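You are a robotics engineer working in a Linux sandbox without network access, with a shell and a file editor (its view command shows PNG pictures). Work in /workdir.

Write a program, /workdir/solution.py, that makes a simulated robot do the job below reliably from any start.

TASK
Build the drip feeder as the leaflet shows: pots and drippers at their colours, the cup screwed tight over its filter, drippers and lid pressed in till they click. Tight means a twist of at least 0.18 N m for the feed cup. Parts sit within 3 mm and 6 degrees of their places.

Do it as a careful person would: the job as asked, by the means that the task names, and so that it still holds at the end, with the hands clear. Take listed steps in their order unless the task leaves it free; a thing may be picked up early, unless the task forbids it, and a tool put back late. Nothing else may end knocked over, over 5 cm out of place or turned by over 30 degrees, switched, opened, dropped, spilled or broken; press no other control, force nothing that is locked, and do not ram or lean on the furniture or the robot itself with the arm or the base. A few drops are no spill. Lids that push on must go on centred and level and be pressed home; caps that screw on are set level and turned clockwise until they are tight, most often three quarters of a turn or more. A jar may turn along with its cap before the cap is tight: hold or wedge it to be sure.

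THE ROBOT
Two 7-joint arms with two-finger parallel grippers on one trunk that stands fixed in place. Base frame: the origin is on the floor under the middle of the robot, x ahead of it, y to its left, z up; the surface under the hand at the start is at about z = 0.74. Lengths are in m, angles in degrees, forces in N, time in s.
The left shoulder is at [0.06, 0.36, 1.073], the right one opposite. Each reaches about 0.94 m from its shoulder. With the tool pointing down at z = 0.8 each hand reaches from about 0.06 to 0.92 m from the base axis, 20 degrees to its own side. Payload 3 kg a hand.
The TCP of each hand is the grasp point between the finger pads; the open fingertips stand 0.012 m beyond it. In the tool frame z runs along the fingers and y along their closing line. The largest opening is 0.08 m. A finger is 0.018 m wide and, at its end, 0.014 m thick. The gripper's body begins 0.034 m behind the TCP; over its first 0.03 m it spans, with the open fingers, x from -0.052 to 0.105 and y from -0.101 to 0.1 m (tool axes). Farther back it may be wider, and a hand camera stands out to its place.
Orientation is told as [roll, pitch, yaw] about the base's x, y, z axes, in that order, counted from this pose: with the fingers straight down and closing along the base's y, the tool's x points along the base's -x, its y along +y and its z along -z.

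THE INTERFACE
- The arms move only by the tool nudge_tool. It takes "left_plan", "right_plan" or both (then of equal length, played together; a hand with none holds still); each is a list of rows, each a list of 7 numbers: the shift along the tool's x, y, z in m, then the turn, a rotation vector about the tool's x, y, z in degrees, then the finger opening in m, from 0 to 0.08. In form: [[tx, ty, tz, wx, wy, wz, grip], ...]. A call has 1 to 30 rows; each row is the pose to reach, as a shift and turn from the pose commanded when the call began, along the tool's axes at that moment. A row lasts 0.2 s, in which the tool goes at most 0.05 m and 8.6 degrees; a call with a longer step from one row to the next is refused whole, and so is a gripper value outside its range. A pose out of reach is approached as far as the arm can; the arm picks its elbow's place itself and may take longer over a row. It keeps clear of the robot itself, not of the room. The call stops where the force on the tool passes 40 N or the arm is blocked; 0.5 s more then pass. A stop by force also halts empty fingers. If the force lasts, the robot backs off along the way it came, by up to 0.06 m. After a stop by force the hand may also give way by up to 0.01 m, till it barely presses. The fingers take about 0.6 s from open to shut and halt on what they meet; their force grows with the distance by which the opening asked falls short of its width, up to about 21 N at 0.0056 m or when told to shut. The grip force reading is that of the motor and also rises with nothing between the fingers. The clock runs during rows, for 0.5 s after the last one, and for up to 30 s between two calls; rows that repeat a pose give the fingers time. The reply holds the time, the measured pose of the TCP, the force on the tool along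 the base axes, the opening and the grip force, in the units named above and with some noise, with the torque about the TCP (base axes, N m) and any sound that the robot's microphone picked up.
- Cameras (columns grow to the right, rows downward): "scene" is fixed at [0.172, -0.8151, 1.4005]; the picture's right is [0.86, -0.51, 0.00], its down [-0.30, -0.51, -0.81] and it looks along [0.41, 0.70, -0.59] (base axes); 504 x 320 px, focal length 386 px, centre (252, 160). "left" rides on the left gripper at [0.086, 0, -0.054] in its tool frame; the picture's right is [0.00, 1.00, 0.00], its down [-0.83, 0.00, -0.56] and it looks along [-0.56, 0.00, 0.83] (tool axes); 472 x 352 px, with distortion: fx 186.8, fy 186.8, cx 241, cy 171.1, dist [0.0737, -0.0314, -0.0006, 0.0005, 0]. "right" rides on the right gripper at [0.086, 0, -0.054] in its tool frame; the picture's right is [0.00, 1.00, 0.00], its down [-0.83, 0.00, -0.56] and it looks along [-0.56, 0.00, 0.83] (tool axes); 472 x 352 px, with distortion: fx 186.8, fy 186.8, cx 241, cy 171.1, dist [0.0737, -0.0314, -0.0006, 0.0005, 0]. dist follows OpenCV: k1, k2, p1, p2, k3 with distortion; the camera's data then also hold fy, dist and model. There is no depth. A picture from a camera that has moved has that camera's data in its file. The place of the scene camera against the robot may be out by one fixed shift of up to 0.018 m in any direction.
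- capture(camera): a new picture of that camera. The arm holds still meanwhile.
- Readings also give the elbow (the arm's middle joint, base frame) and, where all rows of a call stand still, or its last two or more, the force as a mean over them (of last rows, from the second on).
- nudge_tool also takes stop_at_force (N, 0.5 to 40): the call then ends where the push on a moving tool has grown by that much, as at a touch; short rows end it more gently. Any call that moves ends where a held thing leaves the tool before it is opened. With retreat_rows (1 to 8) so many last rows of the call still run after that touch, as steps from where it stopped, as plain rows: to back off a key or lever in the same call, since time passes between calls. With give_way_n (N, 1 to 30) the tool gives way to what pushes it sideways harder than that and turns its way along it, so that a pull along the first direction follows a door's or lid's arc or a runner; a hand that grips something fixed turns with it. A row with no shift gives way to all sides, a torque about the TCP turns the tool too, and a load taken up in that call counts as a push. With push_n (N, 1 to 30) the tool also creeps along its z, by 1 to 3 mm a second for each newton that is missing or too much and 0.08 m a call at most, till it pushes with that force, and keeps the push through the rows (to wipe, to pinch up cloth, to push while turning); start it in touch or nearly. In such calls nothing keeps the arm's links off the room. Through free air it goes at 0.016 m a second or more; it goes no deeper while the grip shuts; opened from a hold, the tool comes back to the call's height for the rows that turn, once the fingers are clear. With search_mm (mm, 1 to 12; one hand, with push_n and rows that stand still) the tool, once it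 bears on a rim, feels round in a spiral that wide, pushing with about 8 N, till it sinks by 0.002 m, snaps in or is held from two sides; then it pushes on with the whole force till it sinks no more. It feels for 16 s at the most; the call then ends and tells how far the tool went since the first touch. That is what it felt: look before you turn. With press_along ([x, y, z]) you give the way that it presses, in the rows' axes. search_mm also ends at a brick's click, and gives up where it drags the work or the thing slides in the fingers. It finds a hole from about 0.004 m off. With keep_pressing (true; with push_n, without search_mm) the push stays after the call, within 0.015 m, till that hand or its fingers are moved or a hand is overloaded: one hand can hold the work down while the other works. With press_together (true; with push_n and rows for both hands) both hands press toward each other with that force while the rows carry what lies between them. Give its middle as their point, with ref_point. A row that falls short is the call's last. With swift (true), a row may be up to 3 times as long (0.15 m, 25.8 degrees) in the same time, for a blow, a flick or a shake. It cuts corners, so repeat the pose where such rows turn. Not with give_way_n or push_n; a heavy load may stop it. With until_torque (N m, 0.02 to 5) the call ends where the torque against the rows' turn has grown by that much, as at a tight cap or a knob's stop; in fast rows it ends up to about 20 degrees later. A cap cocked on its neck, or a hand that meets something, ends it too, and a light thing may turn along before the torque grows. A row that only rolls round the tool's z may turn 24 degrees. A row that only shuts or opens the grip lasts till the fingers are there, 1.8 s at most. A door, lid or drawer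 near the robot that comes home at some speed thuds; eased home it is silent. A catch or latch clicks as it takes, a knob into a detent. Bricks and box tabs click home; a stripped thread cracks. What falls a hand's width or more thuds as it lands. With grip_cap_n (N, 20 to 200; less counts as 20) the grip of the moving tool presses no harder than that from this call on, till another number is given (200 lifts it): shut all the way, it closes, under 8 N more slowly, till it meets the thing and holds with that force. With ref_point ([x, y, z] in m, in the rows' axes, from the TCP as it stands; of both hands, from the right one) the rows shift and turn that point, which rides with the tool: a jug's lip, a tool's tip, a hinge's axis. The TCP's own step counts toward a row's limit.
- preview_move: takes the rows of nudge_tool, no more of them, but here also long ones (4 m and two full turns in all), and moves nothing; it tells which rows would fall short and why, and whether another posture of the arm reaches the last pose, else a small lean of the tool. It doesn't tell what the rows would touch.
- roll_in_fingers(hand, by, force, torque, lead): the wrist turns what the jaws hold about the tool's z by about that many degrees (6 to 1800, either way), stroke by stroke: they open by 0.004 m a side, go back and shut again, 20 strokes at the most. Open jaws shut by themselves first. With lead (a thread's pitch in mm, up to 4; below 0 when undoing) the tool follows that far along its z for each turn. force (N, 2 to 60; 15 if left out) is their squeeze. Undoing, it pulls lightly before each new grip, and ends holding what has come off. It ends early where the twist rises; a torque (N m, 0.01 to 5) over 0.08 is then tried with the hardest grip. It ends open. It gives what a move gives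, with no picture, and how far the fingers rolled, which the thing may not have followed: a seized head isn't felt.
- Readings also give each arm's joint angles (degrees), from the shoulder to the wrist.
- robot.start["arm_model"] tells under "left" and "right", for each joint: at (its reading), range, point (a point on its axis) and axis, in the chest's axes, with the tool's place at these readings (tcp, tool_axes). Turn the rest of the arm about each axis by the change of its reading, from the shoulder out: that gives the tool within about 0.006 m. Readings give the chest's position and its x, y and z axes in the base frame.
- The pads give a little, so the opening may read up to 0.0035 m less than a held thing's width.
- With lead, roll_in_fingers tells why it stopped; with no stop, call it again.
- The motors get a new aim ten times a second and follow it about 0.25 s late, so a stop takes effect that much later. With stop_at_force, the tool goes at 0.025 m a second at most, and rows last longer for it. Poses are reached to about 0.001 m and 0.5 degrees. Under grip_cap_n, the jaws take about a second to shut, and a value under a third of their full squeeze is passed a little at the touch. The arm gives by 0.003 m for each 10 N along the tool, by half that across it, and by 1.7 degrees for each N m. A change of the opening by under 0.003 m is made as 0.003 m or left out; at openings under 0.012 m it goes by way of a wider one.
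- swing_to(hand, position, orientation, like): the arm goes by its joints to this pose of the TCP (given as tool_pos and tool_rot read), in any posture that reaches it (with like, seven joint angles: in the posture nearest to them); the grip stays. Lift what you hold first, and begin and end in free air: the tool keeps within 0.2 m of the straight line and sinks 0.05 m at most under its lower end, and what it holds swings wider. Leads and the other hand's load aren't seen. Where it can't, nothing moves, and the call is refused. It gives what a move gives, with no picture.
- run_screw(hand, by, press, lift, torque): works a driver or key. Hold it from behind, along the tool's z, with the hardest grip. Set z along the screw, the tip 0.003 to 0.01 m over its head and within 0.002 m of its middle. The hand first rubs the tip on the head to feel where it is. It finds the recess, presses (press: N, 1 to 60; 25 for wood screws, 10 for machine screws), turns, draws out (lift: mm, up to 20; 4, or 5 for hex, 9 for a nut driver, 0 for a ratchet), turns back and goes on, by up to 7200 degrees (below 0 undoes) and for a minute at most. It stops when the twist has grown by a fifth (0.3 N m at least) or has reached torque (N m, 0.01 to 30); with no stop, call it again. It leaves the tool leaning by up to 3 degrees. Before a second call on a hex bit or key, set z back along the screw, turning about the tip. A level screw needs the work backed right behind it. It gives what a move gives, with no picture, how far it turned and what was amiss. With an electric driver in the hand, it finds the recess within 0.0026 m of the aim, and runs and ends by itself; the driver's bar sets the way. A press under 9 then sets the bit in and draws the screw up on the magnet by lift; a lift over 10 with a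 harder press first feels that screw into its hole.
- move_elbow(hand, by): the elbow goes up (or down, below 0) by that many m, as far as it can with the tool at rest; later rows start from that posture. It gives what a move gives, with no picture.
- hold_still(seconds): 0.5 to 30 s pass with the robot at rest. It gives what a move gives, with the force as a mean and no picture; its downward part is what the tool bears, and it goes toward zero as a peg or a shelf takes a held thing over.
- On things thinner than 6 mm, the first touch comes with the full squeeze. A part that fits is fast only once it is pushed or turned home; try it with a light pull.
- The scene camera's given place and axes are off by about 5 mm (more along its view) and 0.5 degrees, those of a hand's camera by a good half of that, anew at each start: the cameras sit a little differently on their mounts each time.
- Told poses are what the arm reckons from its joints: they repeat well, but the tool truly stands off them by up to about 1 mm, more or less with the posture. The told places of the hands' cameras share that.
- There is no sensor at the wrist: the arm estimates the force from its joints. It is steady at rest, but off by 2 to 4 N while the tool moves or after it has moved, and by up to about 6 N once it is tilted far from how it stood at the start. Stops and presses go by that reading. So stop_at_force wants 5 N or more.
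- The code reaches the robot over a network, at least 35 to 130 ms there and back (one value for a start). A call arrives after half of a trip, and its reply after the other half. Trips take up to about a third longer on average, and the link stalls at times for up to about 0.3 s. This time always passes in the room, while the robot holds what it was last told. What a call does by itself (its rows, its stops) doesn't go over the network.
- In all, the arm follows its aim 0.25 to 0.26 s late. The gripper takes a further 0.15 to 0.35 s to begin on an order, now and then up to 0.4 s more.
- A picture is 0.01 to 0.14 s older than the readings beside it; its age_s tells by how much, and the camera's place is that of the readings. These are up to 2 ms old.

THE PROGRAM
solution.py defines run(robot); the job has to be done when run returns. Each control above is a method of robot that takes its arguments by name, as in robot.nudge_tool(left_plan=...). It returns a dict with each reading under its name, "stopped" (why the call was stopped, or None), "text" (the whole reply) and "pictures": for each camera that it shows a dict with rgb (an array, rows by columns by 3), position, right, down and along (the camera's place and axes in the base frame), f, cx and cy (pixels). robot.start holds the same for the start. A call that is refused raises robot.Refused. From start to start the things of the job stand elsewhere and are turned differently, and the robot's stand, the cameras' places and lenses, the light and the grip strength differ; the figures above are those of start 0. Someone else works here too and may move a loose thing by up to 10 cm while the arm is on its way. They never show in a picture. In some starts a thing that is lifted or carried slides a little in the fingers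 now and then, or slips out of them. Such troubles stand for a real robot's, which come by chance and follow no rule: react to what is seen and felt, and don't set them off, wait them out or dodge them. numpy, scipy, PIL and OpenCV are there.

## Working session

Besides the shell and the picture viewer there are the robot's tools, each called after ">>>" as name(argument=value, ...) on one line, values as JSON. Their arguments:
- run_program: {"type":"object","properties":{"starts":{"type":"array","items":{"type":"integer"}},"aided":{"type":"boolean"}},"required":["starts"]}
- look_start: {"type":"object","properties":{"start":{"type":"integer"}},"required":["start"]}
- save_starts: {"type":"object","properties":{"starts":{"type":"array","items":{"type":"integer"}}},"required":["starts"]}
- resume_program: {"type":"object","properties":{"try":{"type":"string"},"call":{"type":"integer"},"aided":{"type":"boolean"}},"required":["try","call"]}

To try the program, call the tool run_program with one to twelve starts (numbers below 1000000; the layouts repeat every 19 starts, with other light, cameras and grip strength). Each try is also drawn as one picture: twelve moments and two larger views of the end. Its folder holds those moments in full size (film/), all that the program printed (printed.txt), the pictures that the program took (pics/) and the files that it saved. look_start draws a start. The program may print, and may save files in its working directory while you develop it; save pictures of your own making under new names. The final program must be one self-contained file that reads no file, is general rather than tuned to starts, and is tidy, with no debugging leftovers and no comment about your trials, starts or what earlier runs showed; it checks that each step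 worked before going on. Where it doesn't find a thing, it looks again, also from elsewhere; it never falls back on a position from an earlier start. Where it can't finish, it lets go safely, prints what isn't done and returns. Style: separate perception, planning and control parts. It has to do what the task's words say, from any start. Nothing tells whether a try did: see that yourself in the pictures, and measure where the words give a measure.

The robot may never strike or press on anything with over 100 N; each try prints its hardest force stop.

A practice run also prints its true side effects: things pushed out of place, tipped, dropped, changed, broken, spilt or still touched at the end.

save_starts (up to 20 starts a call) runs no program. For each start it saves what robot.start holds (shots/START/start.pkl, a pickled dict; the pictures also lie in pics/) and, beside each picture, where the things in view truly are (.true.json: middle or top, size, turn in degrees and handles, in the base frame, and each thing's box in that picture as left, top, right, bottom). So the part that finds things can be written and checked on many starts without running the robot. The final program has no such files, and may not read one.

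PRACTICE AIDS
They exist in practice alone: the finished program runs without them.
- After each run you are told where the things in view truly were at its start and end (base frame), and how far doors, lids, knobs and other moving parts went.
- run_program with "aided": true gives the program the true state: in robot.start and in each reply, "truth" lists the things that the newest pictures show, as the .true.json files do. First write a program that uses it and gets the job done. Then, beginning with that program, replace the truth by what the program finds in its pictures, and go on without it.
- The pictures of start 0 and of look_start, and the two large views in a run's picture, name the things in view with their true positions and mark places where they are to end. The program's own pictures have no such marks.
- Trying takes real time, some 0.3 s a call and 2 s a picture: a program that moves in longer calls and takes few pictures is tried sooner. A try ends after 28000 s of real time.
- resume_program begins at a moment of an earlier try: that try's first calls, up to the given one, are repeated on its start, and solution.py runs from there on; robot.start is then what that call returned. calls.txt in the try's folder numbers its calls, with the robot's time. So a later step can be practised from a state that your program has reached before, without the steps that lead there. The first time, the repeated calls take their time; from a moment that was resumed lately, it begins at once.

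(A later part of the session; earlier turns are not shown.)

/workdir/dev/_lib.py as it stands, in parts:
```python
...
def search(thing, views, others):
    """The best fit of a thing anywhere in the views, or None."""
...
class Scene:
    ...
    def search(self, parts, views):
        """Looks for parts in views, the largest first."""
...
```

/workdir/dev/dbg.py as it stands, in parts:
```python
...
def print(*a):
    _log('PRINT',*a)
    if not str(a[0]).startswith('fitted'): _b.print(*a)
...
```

```bash
cd /workdir; for s in 57 66 60; do echo "== $s"; awk '/fitted the cup/{f=1} f' runs/023_start$s/log.txt | grep -v "remeasure board\|carry True" | cut -c1-230 | head -52; done
```

```text
== 57
[377 714s] PRINT fitted the cup
[377 714s] PLAN lid left c0.8 tilt10 lean10 w18/32 final=True 1.2s
[385 726s]   settle lid 0.98 0.0 [1.7,-0.1,-0.1] 
[386 729s]       slide miss [0.2,-0.2,-0.1] [0.02,-0.16,0.09] 12.0
[387 729s]   settle lid 0.92 0.0 [-0.5,0.2,0.5] 
[388 731s]       slide miss [0.1,0.2,-0.3] [-0.24,0.37,0.01] 12.0
[389 734s]       slide miss [0.1,0.1,0.8] [-0.01,-0.01,-0.02] 8.0
[391 737s]       slide miss [-0.4,-0.1,-0.5] [-0.08,0.05,-0.02]
[392 738s]       slide miss [-0.2,-0.1,0.2] [-0.08,0.05,-0.02]
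[396 745s]   held lid shares [0.67,0.69] d [1.1,0.3,-0.4] [-0.1,0.0,-0.0] 
[396 745s]   remeasure cup True 0.86 0.44 [-2.5,-3.7,0.1] [-0.0,-0.1,-0.0] 
[397 748s]       slide miss [0.4,0.3,0.3] [0.13,0.21,-0.16] 12.0
[398 748s]   held lid shares [0.68,0.65] d [-0.0,-0.1,0.1] [0.2,-0.1,-0.0] 
[398 748s]   remeasure cup True 0.62 0.23 [-0.0,-0.7,-0.8] [-0.2,-0.1,-0.0] 
[399 750s]       slide miss [-0.4,-0.5,-0.5] [-0.09,-0.37,-0.18] 12.0
[400 751s]       slide miss [0.2,-0.1,0.4] [0.02,0.42,0.38] 12.0
[401 752s]       slide miss [0.1,0.0,0.4] [-0.09,-0.37,-0.08] 12.0
[402 753s]       slide miss [0.3,0.0,-0.6] [0.02,0.42,-0.12] 12.0
[403 755s]     nudge 7.0 [0.6562, -0.1515, 0.9903] [0.0, 4.1, 1.4] 0.0169 stopped in row 7 (left hand): TOUCH
[404 758s]       slide miss [1.2,0.7,6.4] [-0.01,-0.08,0.47] 12.0
[405 774s]     nudge 9.0 [0.658, -0.1508, 0.9877] [0.8, 1.3, 4.4] 0.0169 the left tool went since the first touch: [0.0013, 0.0017, -0.0026]
[409 783s]       slide miss [-0.8,0.3,-5.5] [0.36,0.22,0.05]
[410 784s]       slide miss [0.1,-0.4,0.2] [0.0,-0.0,-0.0]
[411 785s]       slide miss [0.1,0.7,-0.2] [0.0,-0.0,-0.0]
[414 790s]   remeasure cup False 0.38 0.15 [-3.9,0.2,0.6] [-0.0,-0.1,0.0] 
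[416 794s]       slide miss [-0.6,0.1,-0.3] [0.04,0.07,0.03] 12.0
[417 796s]       slide miss [0.6,-0.0,0.2] [0.04,0.07,0.03] 12.0
[418 798s]       slide miss [0.6,0.2,5.0] [-0.16,-0.28,0.03] 7.0
[421 805s]       slide miss [0.8,-0.0,4.7] [-0.58,-0.61,0.02] 7.0
[424 812s]       slide miss [0.6,0.1,4.4] [-0.57,-0.38,-0.28] 7.0
[425 815s]     nudge 37.0 [0.6579, -0.1528, 1.0024] [1.7, 1.8, 2.9] 0.0 stopped in row 15 (left hand): the force on the tool passed its limit at 41 N (the readings are from after the stop)
[425 815s] PRINT lid: no click was heard
[426 817s]       slide miss [-1.1,-0.2,-2.3] [0.01,0.22,-0.0]
[427 818s]       slide miss [0.5,-0.5,0.2] [0.01,0.22,-0.0]
[428 820s]       slide miss [-0.3,0.0,-0.1] [0.07,-0.27,-0.09]
[429 820s]   seated lid False 0.76 0.25 [-3.8,-1.2,0.1] 0.6 
[436 830s]   remeasure cup True 0.39 0.55 [-0.0,1.9,1.0] [0.3,-0.8,0.0] 
[436 830s]   seated lid True 0.54 0.52 [0.6,-0.8,0.5] 0.6 
[436 830s] PRINT fitted the lid
[439 834s]   remeasure stand True 0.96 0.6 [-2.1,-2.8,-0.1] [-0.2,0.1,0.1] [597.0,-151.7,772.9]
[439 834s]   seated red pot True 0.8 0.1 [1.2,0.7,0.1] 0.2 
[439 834s]   seated green pot True 0.74 0.09 [0.4,0.4,0.0] 0.1 
[439 834s]   seated yellow pot True 0.86 0.11 [-0.1,-0.7,0.0] 0.1 
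[439 834s]   seated rail True 0.94 0.67 [-0.8,0.2,-0.1] 0.3 
[439 834s]   seated red dripper True 0.78 0.1 [-1.3,-0.2,-0.0] 0.2 
[439 834s]   seated green dripper True 0.82 0.1 [-1.6,-0.0,-0.0] 0.3 
[439 834s]   seated yellow dripper True 0.81 0.1 [-0.8,0.3,-0.0] 0.0 
[439 834s]   seated cup True 0.71 0.27 [-0.6,0.2,-0.1] 0.7 
[439 834s]   seated lid True 0.55 0.11 [0.7,-1.0,-0.0] 0.4 
[442 838s] END real 791 cpu 63 MB 196
== 66
[408 799s] PRINT fitted the cup
[408 799s] PLAN lid left c0.5 tilt0 lean0 w18/32 final=True 1.4s
[416 815s]   settle lid 0.98 0.0 [0.8,0.6,0.1] 
[417 818s]       slide miss [-0.1,0.2,-0.2] [0.17,0.31,-0.25] 12.0
[418 818s]   settle lid 0.93 0.0 [0.1,0.2,0.0] 
[419 819s]       slide miss [-0.5,0.1,-0.2] [0.15,-0.44,0.14] 12.0
[420 822s]       slide miss [0.3,-0.1,0.6] [-0.15,-0.15,0.24] 8.0
[422 826s]       slide miss [-0.2,0.0,0.2] [-0.0,0.0,0.0]
[423 827s]       slide miss [0.3,0.7,0.5] [-0.0,0.0,0.0]
[424 830s]     nudge [0.7259, 0.1522, 0.9699] [-0.3, -0.6, 0.6] 0.0 heard: thud stopped in row 7 (left hand): the held thing left the tool
[424 830s] PRINT lid: it slipped out of the fingers
[431 836s]  search lid 0.99 [0.723,0.152,0.763] 0 
[431 836s] PLAN lid left c0.5 tilt0 lean0 w18/32 final=True 1.5s
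[435 842s]   settle lid 0.98 0.0 [0.5,0.5,-0.5] 
[436 845s]       slide miss [-0.5,-0.1,-0.3] [-0.16,-0.11,0.16] 12.0
[437 845s]   settle lid 0.93 0.0 [0.2,0.1,0.2] 
[438 847s]       slide miss [-0.2,0.3,0.7] [-0.15,-0.15,-0.01] 12.0
[439 850s]       slide miss [0.5,0.2,-0.8] [0.22,0.2,-0.01] 8.0
[441 853s]       slide miss [-0.5,-0.2,0.8] [0.09,0.05,-0.0]
[442 855s]       slide miss [0.3,0.4,-0.4] [0.09,0.05,-0.0]
[445 868s]       carry False [0.657,-0.098,1.069] [-16.0,4.0,30.0,-0.0,-21.0,2.0,8.0]
[448 871s]   held lid shares [0.65,0.63] d [0.2,0.0,0.1] [-0.2,-0.3,-0.0] 
[448 871s]   remeasure cup True 0.83 0.4 [-5.6,-0.0,0.2] [0.2,-0.2,0.0] 
[449 875s]       slide miss [0.6,0.0,-0.1] [-0.04,0.15,-0.12] 12.0
[450 875s]   held lid shares [0.63,0.66] d [0.1,0.1,-0.0] [-0.1,-0.3,0.0] 
[450 875s]   remeasure cup True 0.55 0.18 [0.6,-0.3,0.1] [-0.0,-0.2,-0.0] 
[451 876s]       slide miss [0.0,0.2,-0.0] [0.0,0.08,0.38] 12.0
[452 878s]     nudge 7.0 [0.6519, -0.0996, 0.9905] [0.2, 0.0, 4.6] 0.0169 stopped in row 6 (left hand): TOUCH
[453 881s]       slide miss [0.7,0.1,6.1] [-0.17,-0.19,-0.12] 12.0
[454 889s]     nudge 9.0 [0.6577, -0.102, 0.9875] [-0.8, 1.4, 3.3] 0.0171 the left tool went since the first touch: [0.0054, -0.0027, -0.0011] stopped in row 3 (left hand): it sank and bears again, or is held from two sides
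[458 898s]       slide miss [-1.1,-0.9,-1.8] [-0.0,-0.0,0.0]
[459 899s]       slide miss [0.3,0.2,-0.3] [-0.0,-0.0,0.0]
[460 901s]       slide miss [0.3,0.3,0.1] [-0.0,-0.0,0.0]
[463 903s]   remeasure cup True 0.4 0.17 [-0.4,0.2,0.1] [0.0,0.1,0.0] 
[465 907s]       slide miss [-0.2,-0.3,-0.1] [0.05,0.2,-0.03] 12.0
[466 909s]       slide miss [0.3,0.1,-0.3] [0.05,0.2,-0.03] 12.0
[467 911s]       slide miss [0.3,0.1,4.4] [-0.08,-0.69,-0.03] 7.0
[470 918s]       slide miss [0.4,-0.1,4.1] [0.05,-0.21,0.07] 7.0
[473 925s]       slide miss [0.6,-0.0,3.6] [-0.19,0.06,0.07] 7.0
[474 929s]     nudge 37.0 [0.6547, -0.1003, 1.0015] [-0.2, -0.4, 6.0] 0.0 stopped in row 16 (left hand): the force on the tool passed its limit at 41 N (the readings are from after the stop)
[474 929s] PRINT lid: no click was heard
[475 930s]       slide miss [-0.4,0.0,-1.7] [0.0,-0.0,0.1]
[476 932s]       slide miss [-0.1,0.1,-0.1] [0.0,-0.0,0.1]
[477 932s]   seated lid True 0.53 0.16 [-2.3,0.9,0.1] 0.1 
[477 932s] PRINT fitted the lid
[481 941s]   remeasure stand True 0.9 0.58 [-3.1,-0.9,-0.6] [-0.1,-0.0,-0.3] [594.8,-100.9,772.7]
[481 941s]   seated red pot True 0.75 0.1 [0.0,0.2,0.1] 0.1 
[481 941s]   seated green pot True 0.71 0.08 [0.4,-0.3,0.0] 0.0 
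[481 941s]   seated yellow pot True 0.81 0.11 [-0.1,-1.0,0.0] 0.1 
[481 941s]   seated rail True 0.96 0.67 [-0.9,0.3,-0.1] 0.5 
[481 941s]   seated red dripper True 0.81 0.1 [-1.7,-0.5,-0.0] 0.4 
[481 941s]   seated green dripper True 0.83 0.1 [-1.7,0.2,-0.0] 0.2 
== 60
[378 737s] PRINT fitted the cup
[378 737s] PLAN lid left c2.6 tilt30 lean30 w18/32 final=True 1.6s
[386 749s]   settle lid 0.92 0.0 [-1.4,1.3,-0.6] 
[387 752s]       slide miss [-0.1,-0.2,0.1] [0.19,0.01,-0.33] 12.0
[388 752s]   settle lid 0.44 0.0 [-0.0,0.0,0.0] 
[388 752s] PRINT lid: it is no longer where it was
[389 754s]       slide miss [-0.4,-0.1,-0.9] [-0.25,0.07,0.35]
[396 761s]  search lid 0.96 [0.877,0.091,0.762] 0 
[396 761s] PLAN lid left c2.9 tilt30 lean30 w18/32 final=True 1.6s
[401 772s]   settle lid 0.96 0.0 [1.5,-1.5,1.8] 
[402 775s]       slide miss [-0.2,0.2,-0.2] [-0.01,-0.11,0.31] 12.0
[403 775s]   settle lid 0.94 0.0 [0.3,0.2,0.3] 
[404 776s]       slide miss [0.1,-0.6,0.9] [0.08,-0.11,-0.04] 12.0
[405 779s]       slide miss [0.4,-0.3,-1.2] [0.08,-0.11,-0.04] 8.0
[407 782s]       slide miss [-0.4,0.0,0.3] [-0.09,0.01,-0.05]
[408 784s]       slide miss [0.4,0.1,-0.4] [0.19,0.18,-0.1]
[412 790s]   held lid shares [0.89,0.88] d [-3.1,0.1,-0.5] [-0.2,-0.2,-0.1] 
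[412 790s]   remeasure cup True 0.89 0.21 [1.2,-2.0,-0.0] [0.1,0.3,0.0] 
[413 794s]       slide miss [0.3,0.1,-0.7] [-0.18,0.13,0.13] 12.0
[414 794s]   held lid shares [0.91,0.91] d [-0.3,0.0,0.1] [-0.1,0.1,-0.1] 
[414 794s]   remeasure cup True 0.44 0.05 [0.3,-0.4,-0.3] [0.0,-0.1,-0.0] 
[415 795s]       slide miss [-0.5,0.8,0.4] [0.02,-0.22,-0.42] 12.0
[416 796s]       slide miss [-0.0,-0.9,0.0] [0.38,0.09,0.13] 12.0
[417 797s]       slide miss [-0.0,0.3,0.0] [-0.34,0.08,0.13] 12.0
[418 799s]     nudge 7.0 [0.8132, -0.1031, 0.9916] [0.6, -0.9, -0.6] 0.0171 stopped in row 8 (left hand): TOUCH
[419 802s]       slide miss [1.4,-0.2,6.0] [-0.66,-0.45,0.23] 12.0
[420 815s]     nudge 9.0 [0.8067, -0.0999, 0.9877] [2.1, -2.9, 0.0] 0.0171 the left tool went since the first touch: [-0.0066, 0.0032, -0.0026] stopped in row 3 (left hand): it sank and bears again, or is held from two sides
[424 823s]       slide miss [0.3,-0.4,0.3] [0.0,-0.0,-0.0]
[425 825s]       slide miss [-0.4,-0.2,0.2] [0.0,-0.0,-0.0]
[425 825s] PRINT lid: there is no room for the hand
[425 825s] PRINT lid: there is no room for the hand
[425 825s] PRINT lid: there is no room for the hand
[425 825s] PRINT lid: there is no room for the hand
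[425 825s] PRINT lid: there is no room for the hand
[425 825s] PRINT lid: there is no room for the hand
[425 825s] PRINT lid: there is no room for the hand
[425 825s] PRINT lid: there is no room for the hand
[425 825s] PRINT lid: there is no room for the hand
[425 825s] PRINT lid: there is no room for the hand
[425 825s] PRINT lid: there is no room for the hand
[425 825s] PRINT lid: there is no room for the hand
[425 825s] PRINT lid: there is no room for the hand
[425 825s] PRINT the lid could not be fitted; not done: lid
[428 831s] END real 788 cpu 79 MB 196
```

```bash
cd /workdir; for d in runs/02[023]_start*; do echo "== $d $(awk '/fitted the cup/{f=1} f' $d/log.txt | grep "PLAN lid" | tail -1 | cut -d' ' -f5-9)"; awk '/fitted the cup/{f=1} f' $d/log.txt | grep "nudge \(25\|28\|33\|37\)\|snap" | cut -c1-130; done
```

```text
== runs/020_start39 left c0.5 tilt0 lean0 w18/32
[518 928s]     nudge 25.0 [0.6575, -0.0988, 0.9854] [-2.0, 0.4, 10.0] 0.017 heard: snap
== runs/020_start41 
== runs/020_start42 
== runs/020_start45 left c0.7 tilt10 lean10 w18/32
[547 964s]     nudge 9.0 [0.7579, 0.0019, 0.9848] [-0.8, -0.6, 3.7] 0.0168 the left tool went since the first touch: [0.0004, -0.0
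== runs/020_start46 
== runs/020_start47 left c0.5 tilt0 lean0 w18/32
[494 871s]     nudge 28.0 [0.6569, -0.1018, 0.9983] [1.1, 0.5, 18.6] 0.0 heard: snap
== runs/020_start48 
== runs/020_start49 left c0.5 tilt0 lean0 w18/32
[492 881s]     nudge 28.0 [0.6591, -0.1007, 0.9974] [-0.9, 1.2, 15.0] 0.0 heard: snap
== runs/020_start50 left c0.7 tilt10 lean10 w18/32
[497 888s]     nudge 25.0 [0.7041, -0.0993, 0.986] [1.2, 1.6, 18.2] 0.0167 heard: snap
== runs/020_start53 
== runs/020_start54 left c1.5 tilt20 lean20 w18/32
[509 951s]     nudge 25.0 [0.7559, -0.1002, 0.9852] [0.0, -4.2, 15.1] 0.0166 heard: snap
== runs/020_start55 
== runs/022_start39 left c0.5 tilt0 lean0 w18/32
[479 795s]     nudge 25.0 [0.6587, -0.0991, 0.9848] [-1.5, -0.4, 12.6] 0.017 heard: snap
== runs/022_start41 left c2.6 tilt30 lean30 w18/32
[472 816s]     nudge 25.0 [0.8034, -0.098, 0.987] [0.6, -0.5, 12.5] 0.0167 heard: snap
== runs/022_start42 left c2.6 tilt30 lean30 w18/32
[611 1053s]     nudge 25.0 [0.8097, -0.1001, 0.9869] [-2.4, 1.7, 12.8] 0.0168 heard: snap
== runs/022_start46 
== runs/022_start48 left c0.9 tilt10 lean10 w18/32
[484 823s]     nudge 9.0 [0.7042, -0.0986, 0.9855] [-1.4, -0.3, -1.8] 0.0168 the left tool went since the first touch: [0.0009, -0
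== runs/022_start53 right c0.4 tilt0 lean0 w18/32
[560 936s]     nudge 25.0 [0.8069, -0.1492, 0.9858] [0.9, -3.0, 12.3] 0.0165 heard: snap
== runs/022_start55 left c0.8 tilt10 lean10 w18/32
[437 763s]     nudge 25.0 [0.6579, -0.1498, 0.9851] [-1.1, 4.1, 16.1] 0.0167 heard: snap
== runs/022_start56 left c0.4 tilt0 lean0 w18/32
[550 945s]     nudge 25.0 [0.6567, 0.0498, 0.9852] [0.2, -0.3, 17.0] 0.0167 heard: snap
== runs/023_start46 left c0.5 tilt0 lean0 w18/32
[475 920s]     nudge 28.0 [0.6509, -0.1006, 0.9983] [-0.4, 0.8, 18.3] 0.0 heard: snap
== runs/023_start57 left c0.8 tilt10 lean10 w18/32
[425 815s]     nudge 37.0 [0.6579, -0.1528, 1.0024] [1.7, 1.8, 2.9] 0.0 stopped in row 15 (left hand): the force on the tool passe
== runs/023_start58 left c0.5 tilt0 lean0 w18/32
[420 786s]     nudge 9.0 [0.6576, -0.1005, 0.9852] [-0.7, 1.3, 2.0] 0.0168 the left tool went since the first touch: [0.0, 0.0015,
== runs/023_start59 left c0.8 tilt10 lean10 w18/32
[490 912s]     nudge 25.0 [0.7574, -0.0026, 0.9853] [0.9, 4.2, 15.1] 0.0167 heard: snap
== runs/023_start60 left c2.9 tilt30 lean30 w18/32
== runs/023_start61 left c2.5 tilt30 lean30 w18/32
[524 983s]     nudge 25.0 [0.808, -0.0993, 0.9847] [-2.0, 0.7, 12.0] 0.0169 heard: snap
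== runs/023_start62 left c3.4 tilt30 lean30 w18/32
[459 887s]     nudge 25.0 [0.7564, -0.0505, 0.9867] [-1.2, 0.4, 15.6] 0.0169 heard: snap
== runs/023_start63 left c0.5 tilt0 lean0 w18/32
[592 1152s]     nudge 25.0 [0.757, 0.0502, 0.9847] [1.0, 2.0, 13.2] 0.017 heard: snap
== runs/023_start64 left c0.7 tilt10 lean10 w18/32
[474 914s]     nudge 25.0 [0.7568, 0.0005, 0.9863] [1.8, 5.9, 14.7] 0.0167 heard: snap
== runs/023_start66 left c0.5 tilt0 lean0 w18/32
[474 929s]     nudge 37.0 [0.6547, -0.1003, 1.0015] [-0.2, -0.4, 6.0] 0.0 stopped in row 16 (left hand): the force on the tool pas
```

```bash
cd /workdir; for d in runs/02[023]_start*; do awk '/fitted the cup/{f=1} /fitted the lid/{f=0} f' $d/log.txt | grep -q "held lid" || continue; echo "== $d"; awk '/fitted the cup/{f=1} /fitted the lid/{f=0} f' $d/log.txt | tac | awk '{print} /held lid/{n++; if(n==1) exit}' | tac | grep -v "carry\|PRINT\|seated" | awk '/slide miss/{ if ($0 !~ /,[1-9]\.[0-9]\] \[/) next} {print}' | head -7 | sed 's/stopped in row [0-9]* (\w* hand)://; s/the \w* tool went since the first touch//; s/it sank and bears again, or is held from two sides/SANK/' | cut -d' ' -f3- | cut -c1-140; done
```

```text
== runs/020_start39
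  held lid shares [0.66,0.72] d [-0.4,-0.2,0.2] [0.2,-0.5,-0.0] ERR[2.9,1.6,0.2] tilt 0.2/1
  remeasure cup True 0.55 0.19 [0.5,0.4,-0.3] [-0.1,0.1,-0.0] ERR[2.4,2.1,0.1] tilt 0.6/1
    nudge 7.0 [0.6573, -0.0983, 0.9868] [-2.4, 0.1, 0.2] 0.017  TOUCH
    nudge 25.0 [0.6575, -0.0988, 0.9854] [-2.0, 0.4, 10.0] 0.017 heard: snap
== runs/020_start45
  held lid shares [0.68,0.66] d [0.4,0.0,-0.3] [-0.0,0.1,0.0] ERR[2.3,4.6,0.1] tilt 1.2/1
  remeasure cup True 0.64 0.25 [0.1,0.6,-0.2] [-0.4,-0.0,-0.0] ERR[1.6,3.5,-0.6] tilt 1.3/1
    nudge 7.0 [0.7574, 0.0037, 0.9897] [-1.0, -0.3, 1.3] 0.0168  TOUCH
    nudge 12.0 [0.7572, 0.003, 0.9884] [0.3, -3.7, 3.4] 0.0168  TOUCH
    nudge 9.0 [0.7579, 0.0019, 0.9848] [-0.8, -0.6, 3.7] 0.0168 : [0.0004, -0.0015, -0.0036] heard: snap  SANK
== runs/020_start47
  held lid shares [0.57,0.66] d [-0.5,-0.3,0.6] [0.2,-0.4,-0.0] ERR[3.6,-2.2,-0.5] tilt 1.0/1
  remeasure cup True 0.53 0.18 [0.9,-0.4,-0.0] [-0.2,0.0,-0.0] ERR[2.6,-1.7,0.4] tilt 0.4/1
    nudge 7.0 [0.6593, -0.1014, 0.987] [-0.8, 0.4, 0.6] 0.0168  TOUCH
  remeasure cup True 0.42 0.2 [-2.7,0.3,1.3] [-0.1,-0.2,-0.0] ERR[-0.2,-1.2,1.8] tilt 0.6/1
    nudge 28.0 [0.6569, -0.1018, 0.9983] [1.1, 0.5, 18.6] 0.0 heard: snap
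== runs/020_start49
  held lid shares [0.64,0.68] d [-0.3,-0.1,0.2] [0.1,-0.4,-0.0] ERR[3.1,-1.3,-1.4] tilt 0.8/1
  remeasure cup True 0.53 0.18 [0.5,-0.1,-0.5] [-0.1,0.3,0.0] ERR[1.7,-1.2,-1.2] tilt 0.3/1
    nudge 7.0 [0.6577, -0.1006, 0.986] [0.2, 0.8, 0.2] 0.0168  TOUCH
  remeasure cup False 0.35 0.16 [-1.9,0.6,0.9] [0.2,-0.2,0.0] ERR[1.7,-1.2,-1.2] tilt 0.3/1
      slide miss [0.2,-0.2,2.5] [0.04,-0.18,0.22] 7.0
    nudge 28.0 [0.6591, -0.1007, 0.9974] [-0.9, 1.2, 15.0] 0.0 heard: snap
== runs/020_start50
  held lid shares [0.67,0.67] d [-0.1,0.1,-0.1] [0.3,0.1,-0.1] ERR[-0.9,-2.4,1.5] tilt 0.8/1
  remeasure cup True 0.59 0.23 [0.7,-0.1,0.2] [-0.3,-0.3,-0.0] ERR[-1.0,-2.9,1.0] tilt 0.9/1
    nudge 7.0 [0.7053, -0.1013, 0.9908] [1.4, 2.5, 2.7] 0.0167  TOUCH
      slide miss [0.4,1.7,5.1] [0.1,0.06,0.18] 12.0
    nudge 9.0 [0.7035, -0.0997, 0.9872] [2.5, 1.0, 9.0] 0.0167 : [-0.0012, 0.0008, -0.0025]
    nudge 25.0 [0.7041, -0.0993, 0.986] [1.2, 1.6, 18.2] 0.0167 heard: snap
== runs/020_start54
  held lid shares [0.65,0.67] d [0.8,-0.1,-0.2] [-0.0,-0.0,0.0] ERR[-0.5,2.5,-0.5] tilt 1.2/2
  remeasure cup True 0.72 0.32 [-0.4,-0.3,-0.5] [-0.3,-0.1,-0.0] ERR[-0.4,1.8,-0.9] tilt 1.5/1
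    nudge 7.0 [0.7561, -0.0996, 0.9869] [-1.2, -1.5, 2.0] 0.0166  TOUCH
      slide miss [-0.2,-0.8,3.3] [-0.32,-0.25,0.22] 12.0
    nudge 25.0 [0.7559, -0.1002, 0.9852] [0.0, -4.2, 15.1] 0.0166 heard: snap
== runs/022_start39
  held lid shares [0.68,0.75] d [-0.3,0.0,0.2] [-0.1,-0.4,-0.0] ERR[2.6,2.3,-0.2] tilt 0.4/1
  remeasure cup True 0.57 0.2 [0.6,0.3,-0.4] [-0.3,0.1,-0.0] ERR[2.3,2.0,0.1] tilt 0.6/1
      slide miss [-0.1,-0.7,2.6] [-0.04,-0.05,-0.15] 7.0
    nudge 25.0 [0.6587, -0.0991, 0.9848] [-1.5, -0.4, 12.6] 0.017 heard: snap
== runs/022_start41
  held lid shares [0.68,0.66] d [0.0,0.0,0.1] [0.0,0.3,-0.0] ERR[-2.2,-1.0,0.8] tilt 0.7/1
  remeasure cup True 0.71 0.33 [0.4,-0.3,0.3] [-0.1,-0.1,-0.0] ERR[-1.7,-0.8,0.7] tilt 0.9/1
      slide miss [0.4,0.8,2.5] [-0.02,-0.07,0.33] 7.0
    nudge 25.0 [0.8034, -0.098, 0.987] [0.6, -0.5, 12.5] 0.0167 heard: snap
== runs/022_start42
  held lid shares [0.51,0.47] d [-0.0,0.1,0.1] [0.0,0.1,-0.0] ERR[1.1,-0.9,0.9] tilt 1.0/1
  remeasure cup True 0.75 0.34 [0.2,-0.2,-0.3] [-0.3,-0.0,-0.0] ERR[2.2,-1.1,0.8] tilt 1.4/1
      slide miss [-0.2,0.2,3.5] [-0.08,0.06,0.38] 7.0
    nudge 25.0 [0.8097, -0.1001, 0.9869] [-2.4, 1.7, 12.8] 0.0168 heard: snap
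== runs/022_start48
  held lid shares [0.7,0.67] d [-0.0,-0.1,-0.1] [0.1,0.2,-0.0] ERR[-1.5,2.9,0.4] tilt 0.9/1
  remeasure cup True 0.63 0.24 [0.5,-0.4,-0.4] [-0.3,-0.3,-0.0] ERR[-1.3,1.8,-0.1] tilt 1.2/1
    nudge 7.0 [0.7029, -0.0974, 0.9905] [-0.6, -0.6, -2.2] 0.0168  TOUCH
      slide miss [0.7,-0.9,6.6] [-0.09,-0.16,0.07] 12.0
    nudge 9.0 [0.7042, -0.0986, 0.9855] [-1.4, -0.3, -1.8] 0.0168 : [0.0009, -0.0008, -0.0037] heard: snap  SANK
== runs/022_start53
  held lid shares [0.78,0.8] d [0.4,0.1,-0.0] [0.0,-0.4,-0.0] ERR[-0.8,0.1,-1.0] tilt 1.9/1
  remeasure cup True 0.54 0.19 [0.1,0.6,0.1] [0.0,-0.1,0.0] ERR[-0.4,-0.3,-0.1] tilt 1.2/1
      slide miss [0.4,0.2,2.4] [0.12,-0.22,-0.13] 7.0
    nudge 25.0 [0.8069, -0.1492, 0.9858] [0.9, -3.0, 12.3] 0.0165 heard: snap
== runs/022_start55
  held lid shares [0.76,0.73] d [0.2,0.0,-0.0] [0.0,0.0,-0.0] ERR[1.7,-0.3,0.8] tilt 1.0/1
  remeasure cup True 0.54 0.22 [0.2,0.1,-0.1] [-0.2,0.1,-0.0] ERR[1.6,-0.8,-0.0] tilt 1.0/1
      slide miss [-0.2,0.7,3.6] [-0.28,-0.13,-0.24] 7.0
    nudge 25.0 [0.6579, -0.1498, 0.9851] [-1.1, 4.1, 16.1] 0.0167 heard: snap
== runs/022_start56
  held lid shares [0.9,0.87] d [-0.1,0.3,0.2] [-0.3,-0.3,0.0] ERR[-1.8,0.9,-0.2] tilt 1.8/1
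  remeasure cup True 0.75 0.26 [0.4,0.1,-0.6] [-0.0,-0.4,0.0] ERR[0.2,0.1,-0.5] tilt 1.7/1
    nudge 7.0 [0.6567, 0.0501, 0.9863] [1.2, -0.4, 2.4] 0.0167  TOUCH
      slide miss [0.5,0.0,2.9] [0.02,-0.03,-0.14] 12.0
    nudge 25.0 [0.6567, 0.0498, 0.9852] [0.2, -0.3, 17.0] 0.0167 heard: snap
== runs/023_start46
  held lid shares [0.63,0.67] d [-0.3,-0.2,0.3] [0.1,-0.6,-0.0] 
  remeasure cup True 0.55 0.19 [0.1,-0.2,0.1] [-0.1,-0.1,-0.0] 
    nudge 7.0 [0.6515, -0.0999, 0.9909] [1.2, -0.5, 1.0] 0.0166  TOUCH
      slide miss [0.7,-0.2,7.1] [-0.37,-0.26,0.31] 12.0
    nudge 9.0 [0.6549, -0.1002, 0.9873] [4.5, 5.8, 9.1] 0.017 : [0.0032, 0.0002, -0.0029]
  remeasure cup True 0.48 0.21 [-1.9,0.4,1.5] [-0.1,0.0,-0.0] 
    nudge 28.0 [0.6509, -0.1006, 0.9983] [-0.4, 0.8, 18.3] 0.0 heard: snap
== runs/023_start57
  held lid shares [0.68,0.65] d [-0.0,-0.1,0.1] [0.2,-0.1,-0.0] 
  remeasure cup True 0.62 0.23 [-0.0,-0.7,-0.8] [-0.2,-0.1,-0.0] 
    nudge 7.0 [0.6562, -0.1515, 0.9903] [0.0, 4.1, 1.4] 0.0169  TOUCH
      slide miss [1.2,0.7,6.4] [-0.01,-0.08,0.47] 12.0
    nudge 9.0 [0.658, -0.1508, 0.9877] [0.8, 1.3, 4.4] 0.0169 : [0.0013, 0.0017, -0.0026]
  remeasure cup False 0.38 0.15 [-3.9,0.2,0.6] [-0.0,-0.1,0.0] 
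      slide miss [0.6,0.2,5.0] [-0.16,-0.28,0.03] 7.0
== runs/023_start58
  held lid shares [0.72,0.75] d [-0.2,0.0,0.2] [-0.0,-0.5,-0.0] 
  remeasure cup True 0.64 0.23 [0.3,0.3,-0.4] [0.1,0.4,0.0] 
    nudge 7.0 [0.6572, -0.1021, 0.9904] [-0.6, 1.8, 0.9] 0.0168  TOUCH
      slide miss [2.2,1.3,5.5] [-0.53,-0.11,0.13] 12.0
    nudge 9.0 [0.6576, -0.1005, 0.9852] [-0.7, 1.3, 2.0] 0.0168 : [0.0, 0.0015, -0.0041] heard: snap  SANK
== runs/023_start59
  held lid shares [0.65,0.66] d [0.0,-0.2,0.2] [0.2,0.1,-0.0] 
  remeasure cup True 0.63 0.24 [0.4,-0.2,-0.2] [-0.2,0.1,-0.0] 
    nudge 7.0 [0.757, -0.0025, 0.987] [0.2, -0.4, 0.4] 0.0167  TOUCH
      slide miss [0.3,1.4,3.0] [-0.07,-0.26,-0.11] 12.0
    nudge 25.0 [0.7574, -0.0026, 0.9853] [0.9, 4.2, 15.1] 0.0167 heard: snap
== runs/023_start60
  held lid shares [0.91,0.91] d [-0.3,0.0,0.1] [-0.1,0.1,-0.1] 
  remeasure cup True 0.44 0.05 [0.3,-0.4,-0.3] [0.0,-0.1,-0.0] 
    nudge 7.0 [0.8132, -0.1031, 0.9916] [0.6, -0.9, -0.6] 0.0171  TOUCH
      slide miss [1.4,-0.2,6.0] [-0.66,-0.45,0.23] 12.0
    nudge 9.0 [0.8067, -0.0999, 0.9877] [2.1, -2.9, 0.0] 0.0171 : [-0.0066, 0.0032, -0.0026]  SANK
END real 788 cpu 79 MB 196
== runs/023_start61
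  held lid shares [0.48,0.54] d [-0.2,0.1,0.1] [-0.2,0.9,0.1] 
  remeasure cup True 0.75 0.34 [0.1,-0.1,-0.2] [-0.2,-0.3,-0.0] 
      slide miss [-0.1,0.3,1.1] [-0.07,-0.14,-0.33] 12.0
      slide miss [0.3,-0.1,3.6] [0.1,0.26,-0.14] 7.0
    nudge 25.0 [0.808, -0.0993, 0.9847] [-2.0, 0.7, 12.0] 0.0169 heard: snap
== runs/023_start62
  held lid shares [0.58,0.58] d [0.6,0.0,-0.5] [0.0,0.1,-0.0] 
  remeasure cup True 0.53 0.25 [0.3,-0.6,-0.5] [-0.1,-0.2,-0.0] 
    nudge 7.0 [0.756, -0.0502, 0.9881] [-1.5, -0.5, 0.8] 0.0169  TOUCH
      slide miss [1.0,1.3,3.3] [0.02,-0.16,0.43] 12.0
    nudge 25.0 [0.7564, -0.0505, 0.9867] [-1.2, 0.4, 15.6] 0.0169 heard: snap
== runs/023_start63
  held lid shares [0.81,0.88] d [-0.2,0.1,0.1] [-0.1,-0.3,-0.0] 
  remeasure cup True 0.73 0.25 [0.5,0.1,-0.7] [-0.0,-0.4,0.0] 
      slide miss [-0.0,-0.1,3.1] [-0.24,-0.24,-0.11] 7.0
    nudge 25.0 [0.757, 0.0502, 0.9847] [1.0, 2.0, 13.2] 0.017 heard: snap
== runs/023_start64
  held lid shares [0.73,0.74] d [-0.0,0.1,0.3] [-0.1,-0.1,0.0] 
  remeasure cup True 0.66 0.25 [0.4,0.2,-0.3] [-0.1,-0.1,-0.0] 
    nudge 7.0 [0.7556, 0.0008, 0.9877] [0.3, 0.2, 1.3] 0.0167  TOUCH
      slide miss [0.6,1.3,3.0] [0.05,-0.13,0.36] 12.0
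    nudge 25.0 [0.7568, 0.0005, 0.9863] [1.8, 5.9, 14.7] 0.0167 heard: snap
== runs/023_start66
  held lid shares [0.63,0.66] d [0.1,0.1,-0.0] [-0.1,-0.3,0.0] 
  remeasure cup True 0.55 0.18 [0.6,-0.3,0.1] [-0.0,-0.2,-0.0] 
    nudge 7.0 [0.6519, -0.0996, 0.9905] [0.2, 0.0, 4.6] 0.0169  TOUCH
      slide miss [0.7,0.1,6.1] [-0.17,-0.19,-0.12] 12.0
    nudge 9.0 [0.6577, -0.102, 0.9875] [-0.8, 1.4, 3.3] 0.0171 : [0.0054, -0.0027, -0.0011]  SANK
  remeasure cup True 0.4 0.17 [-0.4,0.2,0.1] [0.0,0.1,0.0] 
      slide miss [0.3,0.1,4.4] [-0.08,-0.69,-0.03] 7.0
```

View /workdir/runs/023_start66/film.png

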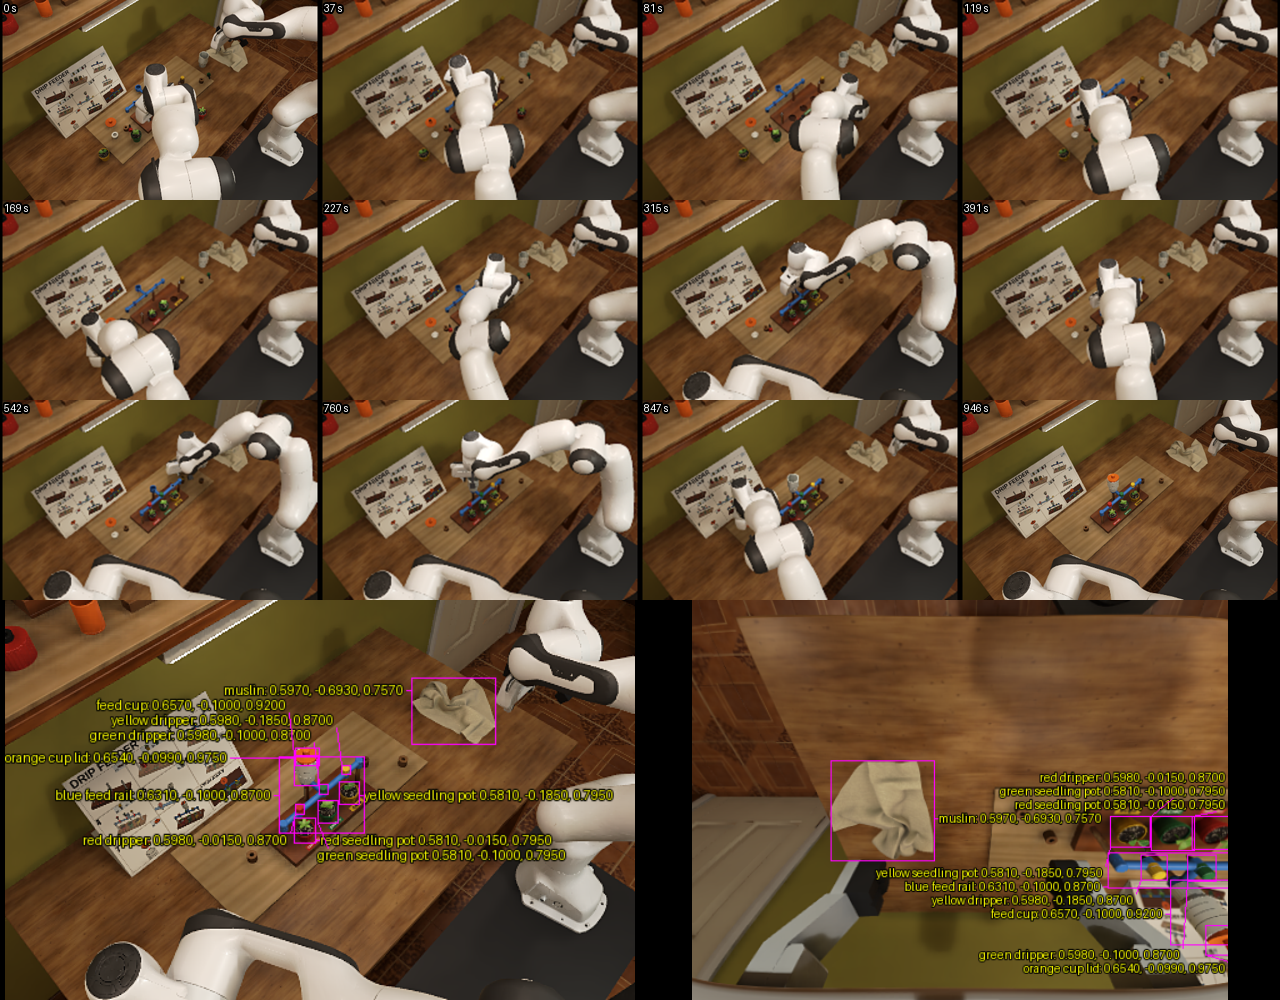

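```bash
cd /workdir; cat > dev/ins.py <<'EOF'
import re,glob,sys,collections
out=collections.defaultdict(list)
for f in sorted(sum((glob.glob(f'/workdir/runs/{p}/log.txt') for p in sys.argv[1:]),[])):
    L=open(f).read().split('\n'); i=0
    for i,l in enumerate(L):
        m=re.search(r'held (.*) shares',l)
        if m and i+1<len(L) and 'remeasure' in L[i+1]:
            seq=[]; second=False
            for k in L[i+2:]:
                if ' held ' in k: break
                if re.search('seated|PRINT|remeasure|roll_|settle',k): second=True; break
                t=re.search(r'nudge ([\d.]+) \[([^\]]*)\] \[([^\]]*)\]',k)
                if t:
                    z=t.group(2).split(', ')[2]; w=re.search(r'first touch: \[([^\]]*)\]',k)
                    seq.append(f"{float(t.group(1)):.0f}N@{float(z)*1e3:.1f}"+(' went'+str([round(float(x)*1e3,1) for x in w.group(1).split(',')]).replace(' ','') if w else '')+('!' if 'snap' in k else ''))
                t=re.search(r'slide miss \[[^,]*,[^,]*,([^\]]*)\] \S+ (7|12).0',k)
                if t and (t.group(2)=='7' or abs(float(t.group(1)))>1.5): seq.append(f"m{t.group(1)}")
            if second: out[m.group(1).split()[-1]].append((f.split('/')[-2].replace('_start','/'),seq))
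for k,v in out.items():
    print('==',k,len(v),'plain',sum(len(s)<=1 for _,s in v))
    if k!='lid':
        for n,s in v:
            if len(s)>2: print('  ',n,' '.join(s))
EOF
python3 dev/ins.py '019*' '020*' '022*' '023*'
```

```text
== pot 112 plain 82
   020/42 7N@825.4 12N@824.8 9N@810.7 went[-8.7,3.0,0.1]
   022/41 7N@822.8 12N@822.7 9N@822.0 went[0.6,0.1,-0.6]
   023/63 7N@820.6 12N@818.7 9N@804.0 went[-1.7,2.2,-1.4]
   023/66 7N@824.5 12N@824.1 9N@824.3 went[0.2,2.2,0.2]
== rail 45 plain 23
   019/42 7N@887.7 12N@887.8 7N@889.8 12N@888.8 7N@887.4 m1.6
   019/47 7N@883.3 m5.0 m0.7
   019/51 7N@886.8 12N@886.1 7N@889.5 12N@887.7 m1.1
   019/54 7N@882.8 m5.8 m0.9
   020/42 7N@888.3 12N@888.5 7N@890.7 12N@890.1 7N@886.8 m2.0
   020/54 7N@879.5 m5.7 m1.3
   022/42 7N@887.8 12N@887.3 7N@889.4 12N@889.1 7N@885.7 m2.7
   022/48 7N@880.2 m5.9 7N@881.8 m2.5
   022/56 7N@883.3 12N@879.9 7N@880.8 m4.4 m3.9 7N@878.3 m3.6 7N@878.6 m4.3 7N@880.0 m4.6 7N@879.7 m5.0
   023/59 7N@889.1 12N@888.8 7N@889.9 12N@889.5 7N@888.3 12N@888.2 7N@886.3 12N@880.7 7N@885.8 12N@884.3 7N@890.4 12N@890.4 7N@880.8 m4.8
   023/60 7N@883.5 m5.5 m0.8
   023/61 7N@887.2 12N@887.0 7N@888.4 12N@888.6 m1.0
   023/63 7N@882.7 m5.3 7N@891.6 12N@890.8 7N@890.4 12N@886.7 7N@890.7 12N@890.2 7N@881.3 m4.0 7N@893.1 12N@891.6 7N@893.9 12N@884.1
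== dripper 93 plain 73
   022/42 7N@920.8 12N@916.9 9N@894.4 went[-0.9,1.0,-1.7]
== filter 20 plain 18
== cup 23 plain 21
   019/51 7N@974.7 12N@973.6 9N@958.1 went[4.8,-4.3,-0.3]
== lid 23 plain 3
```

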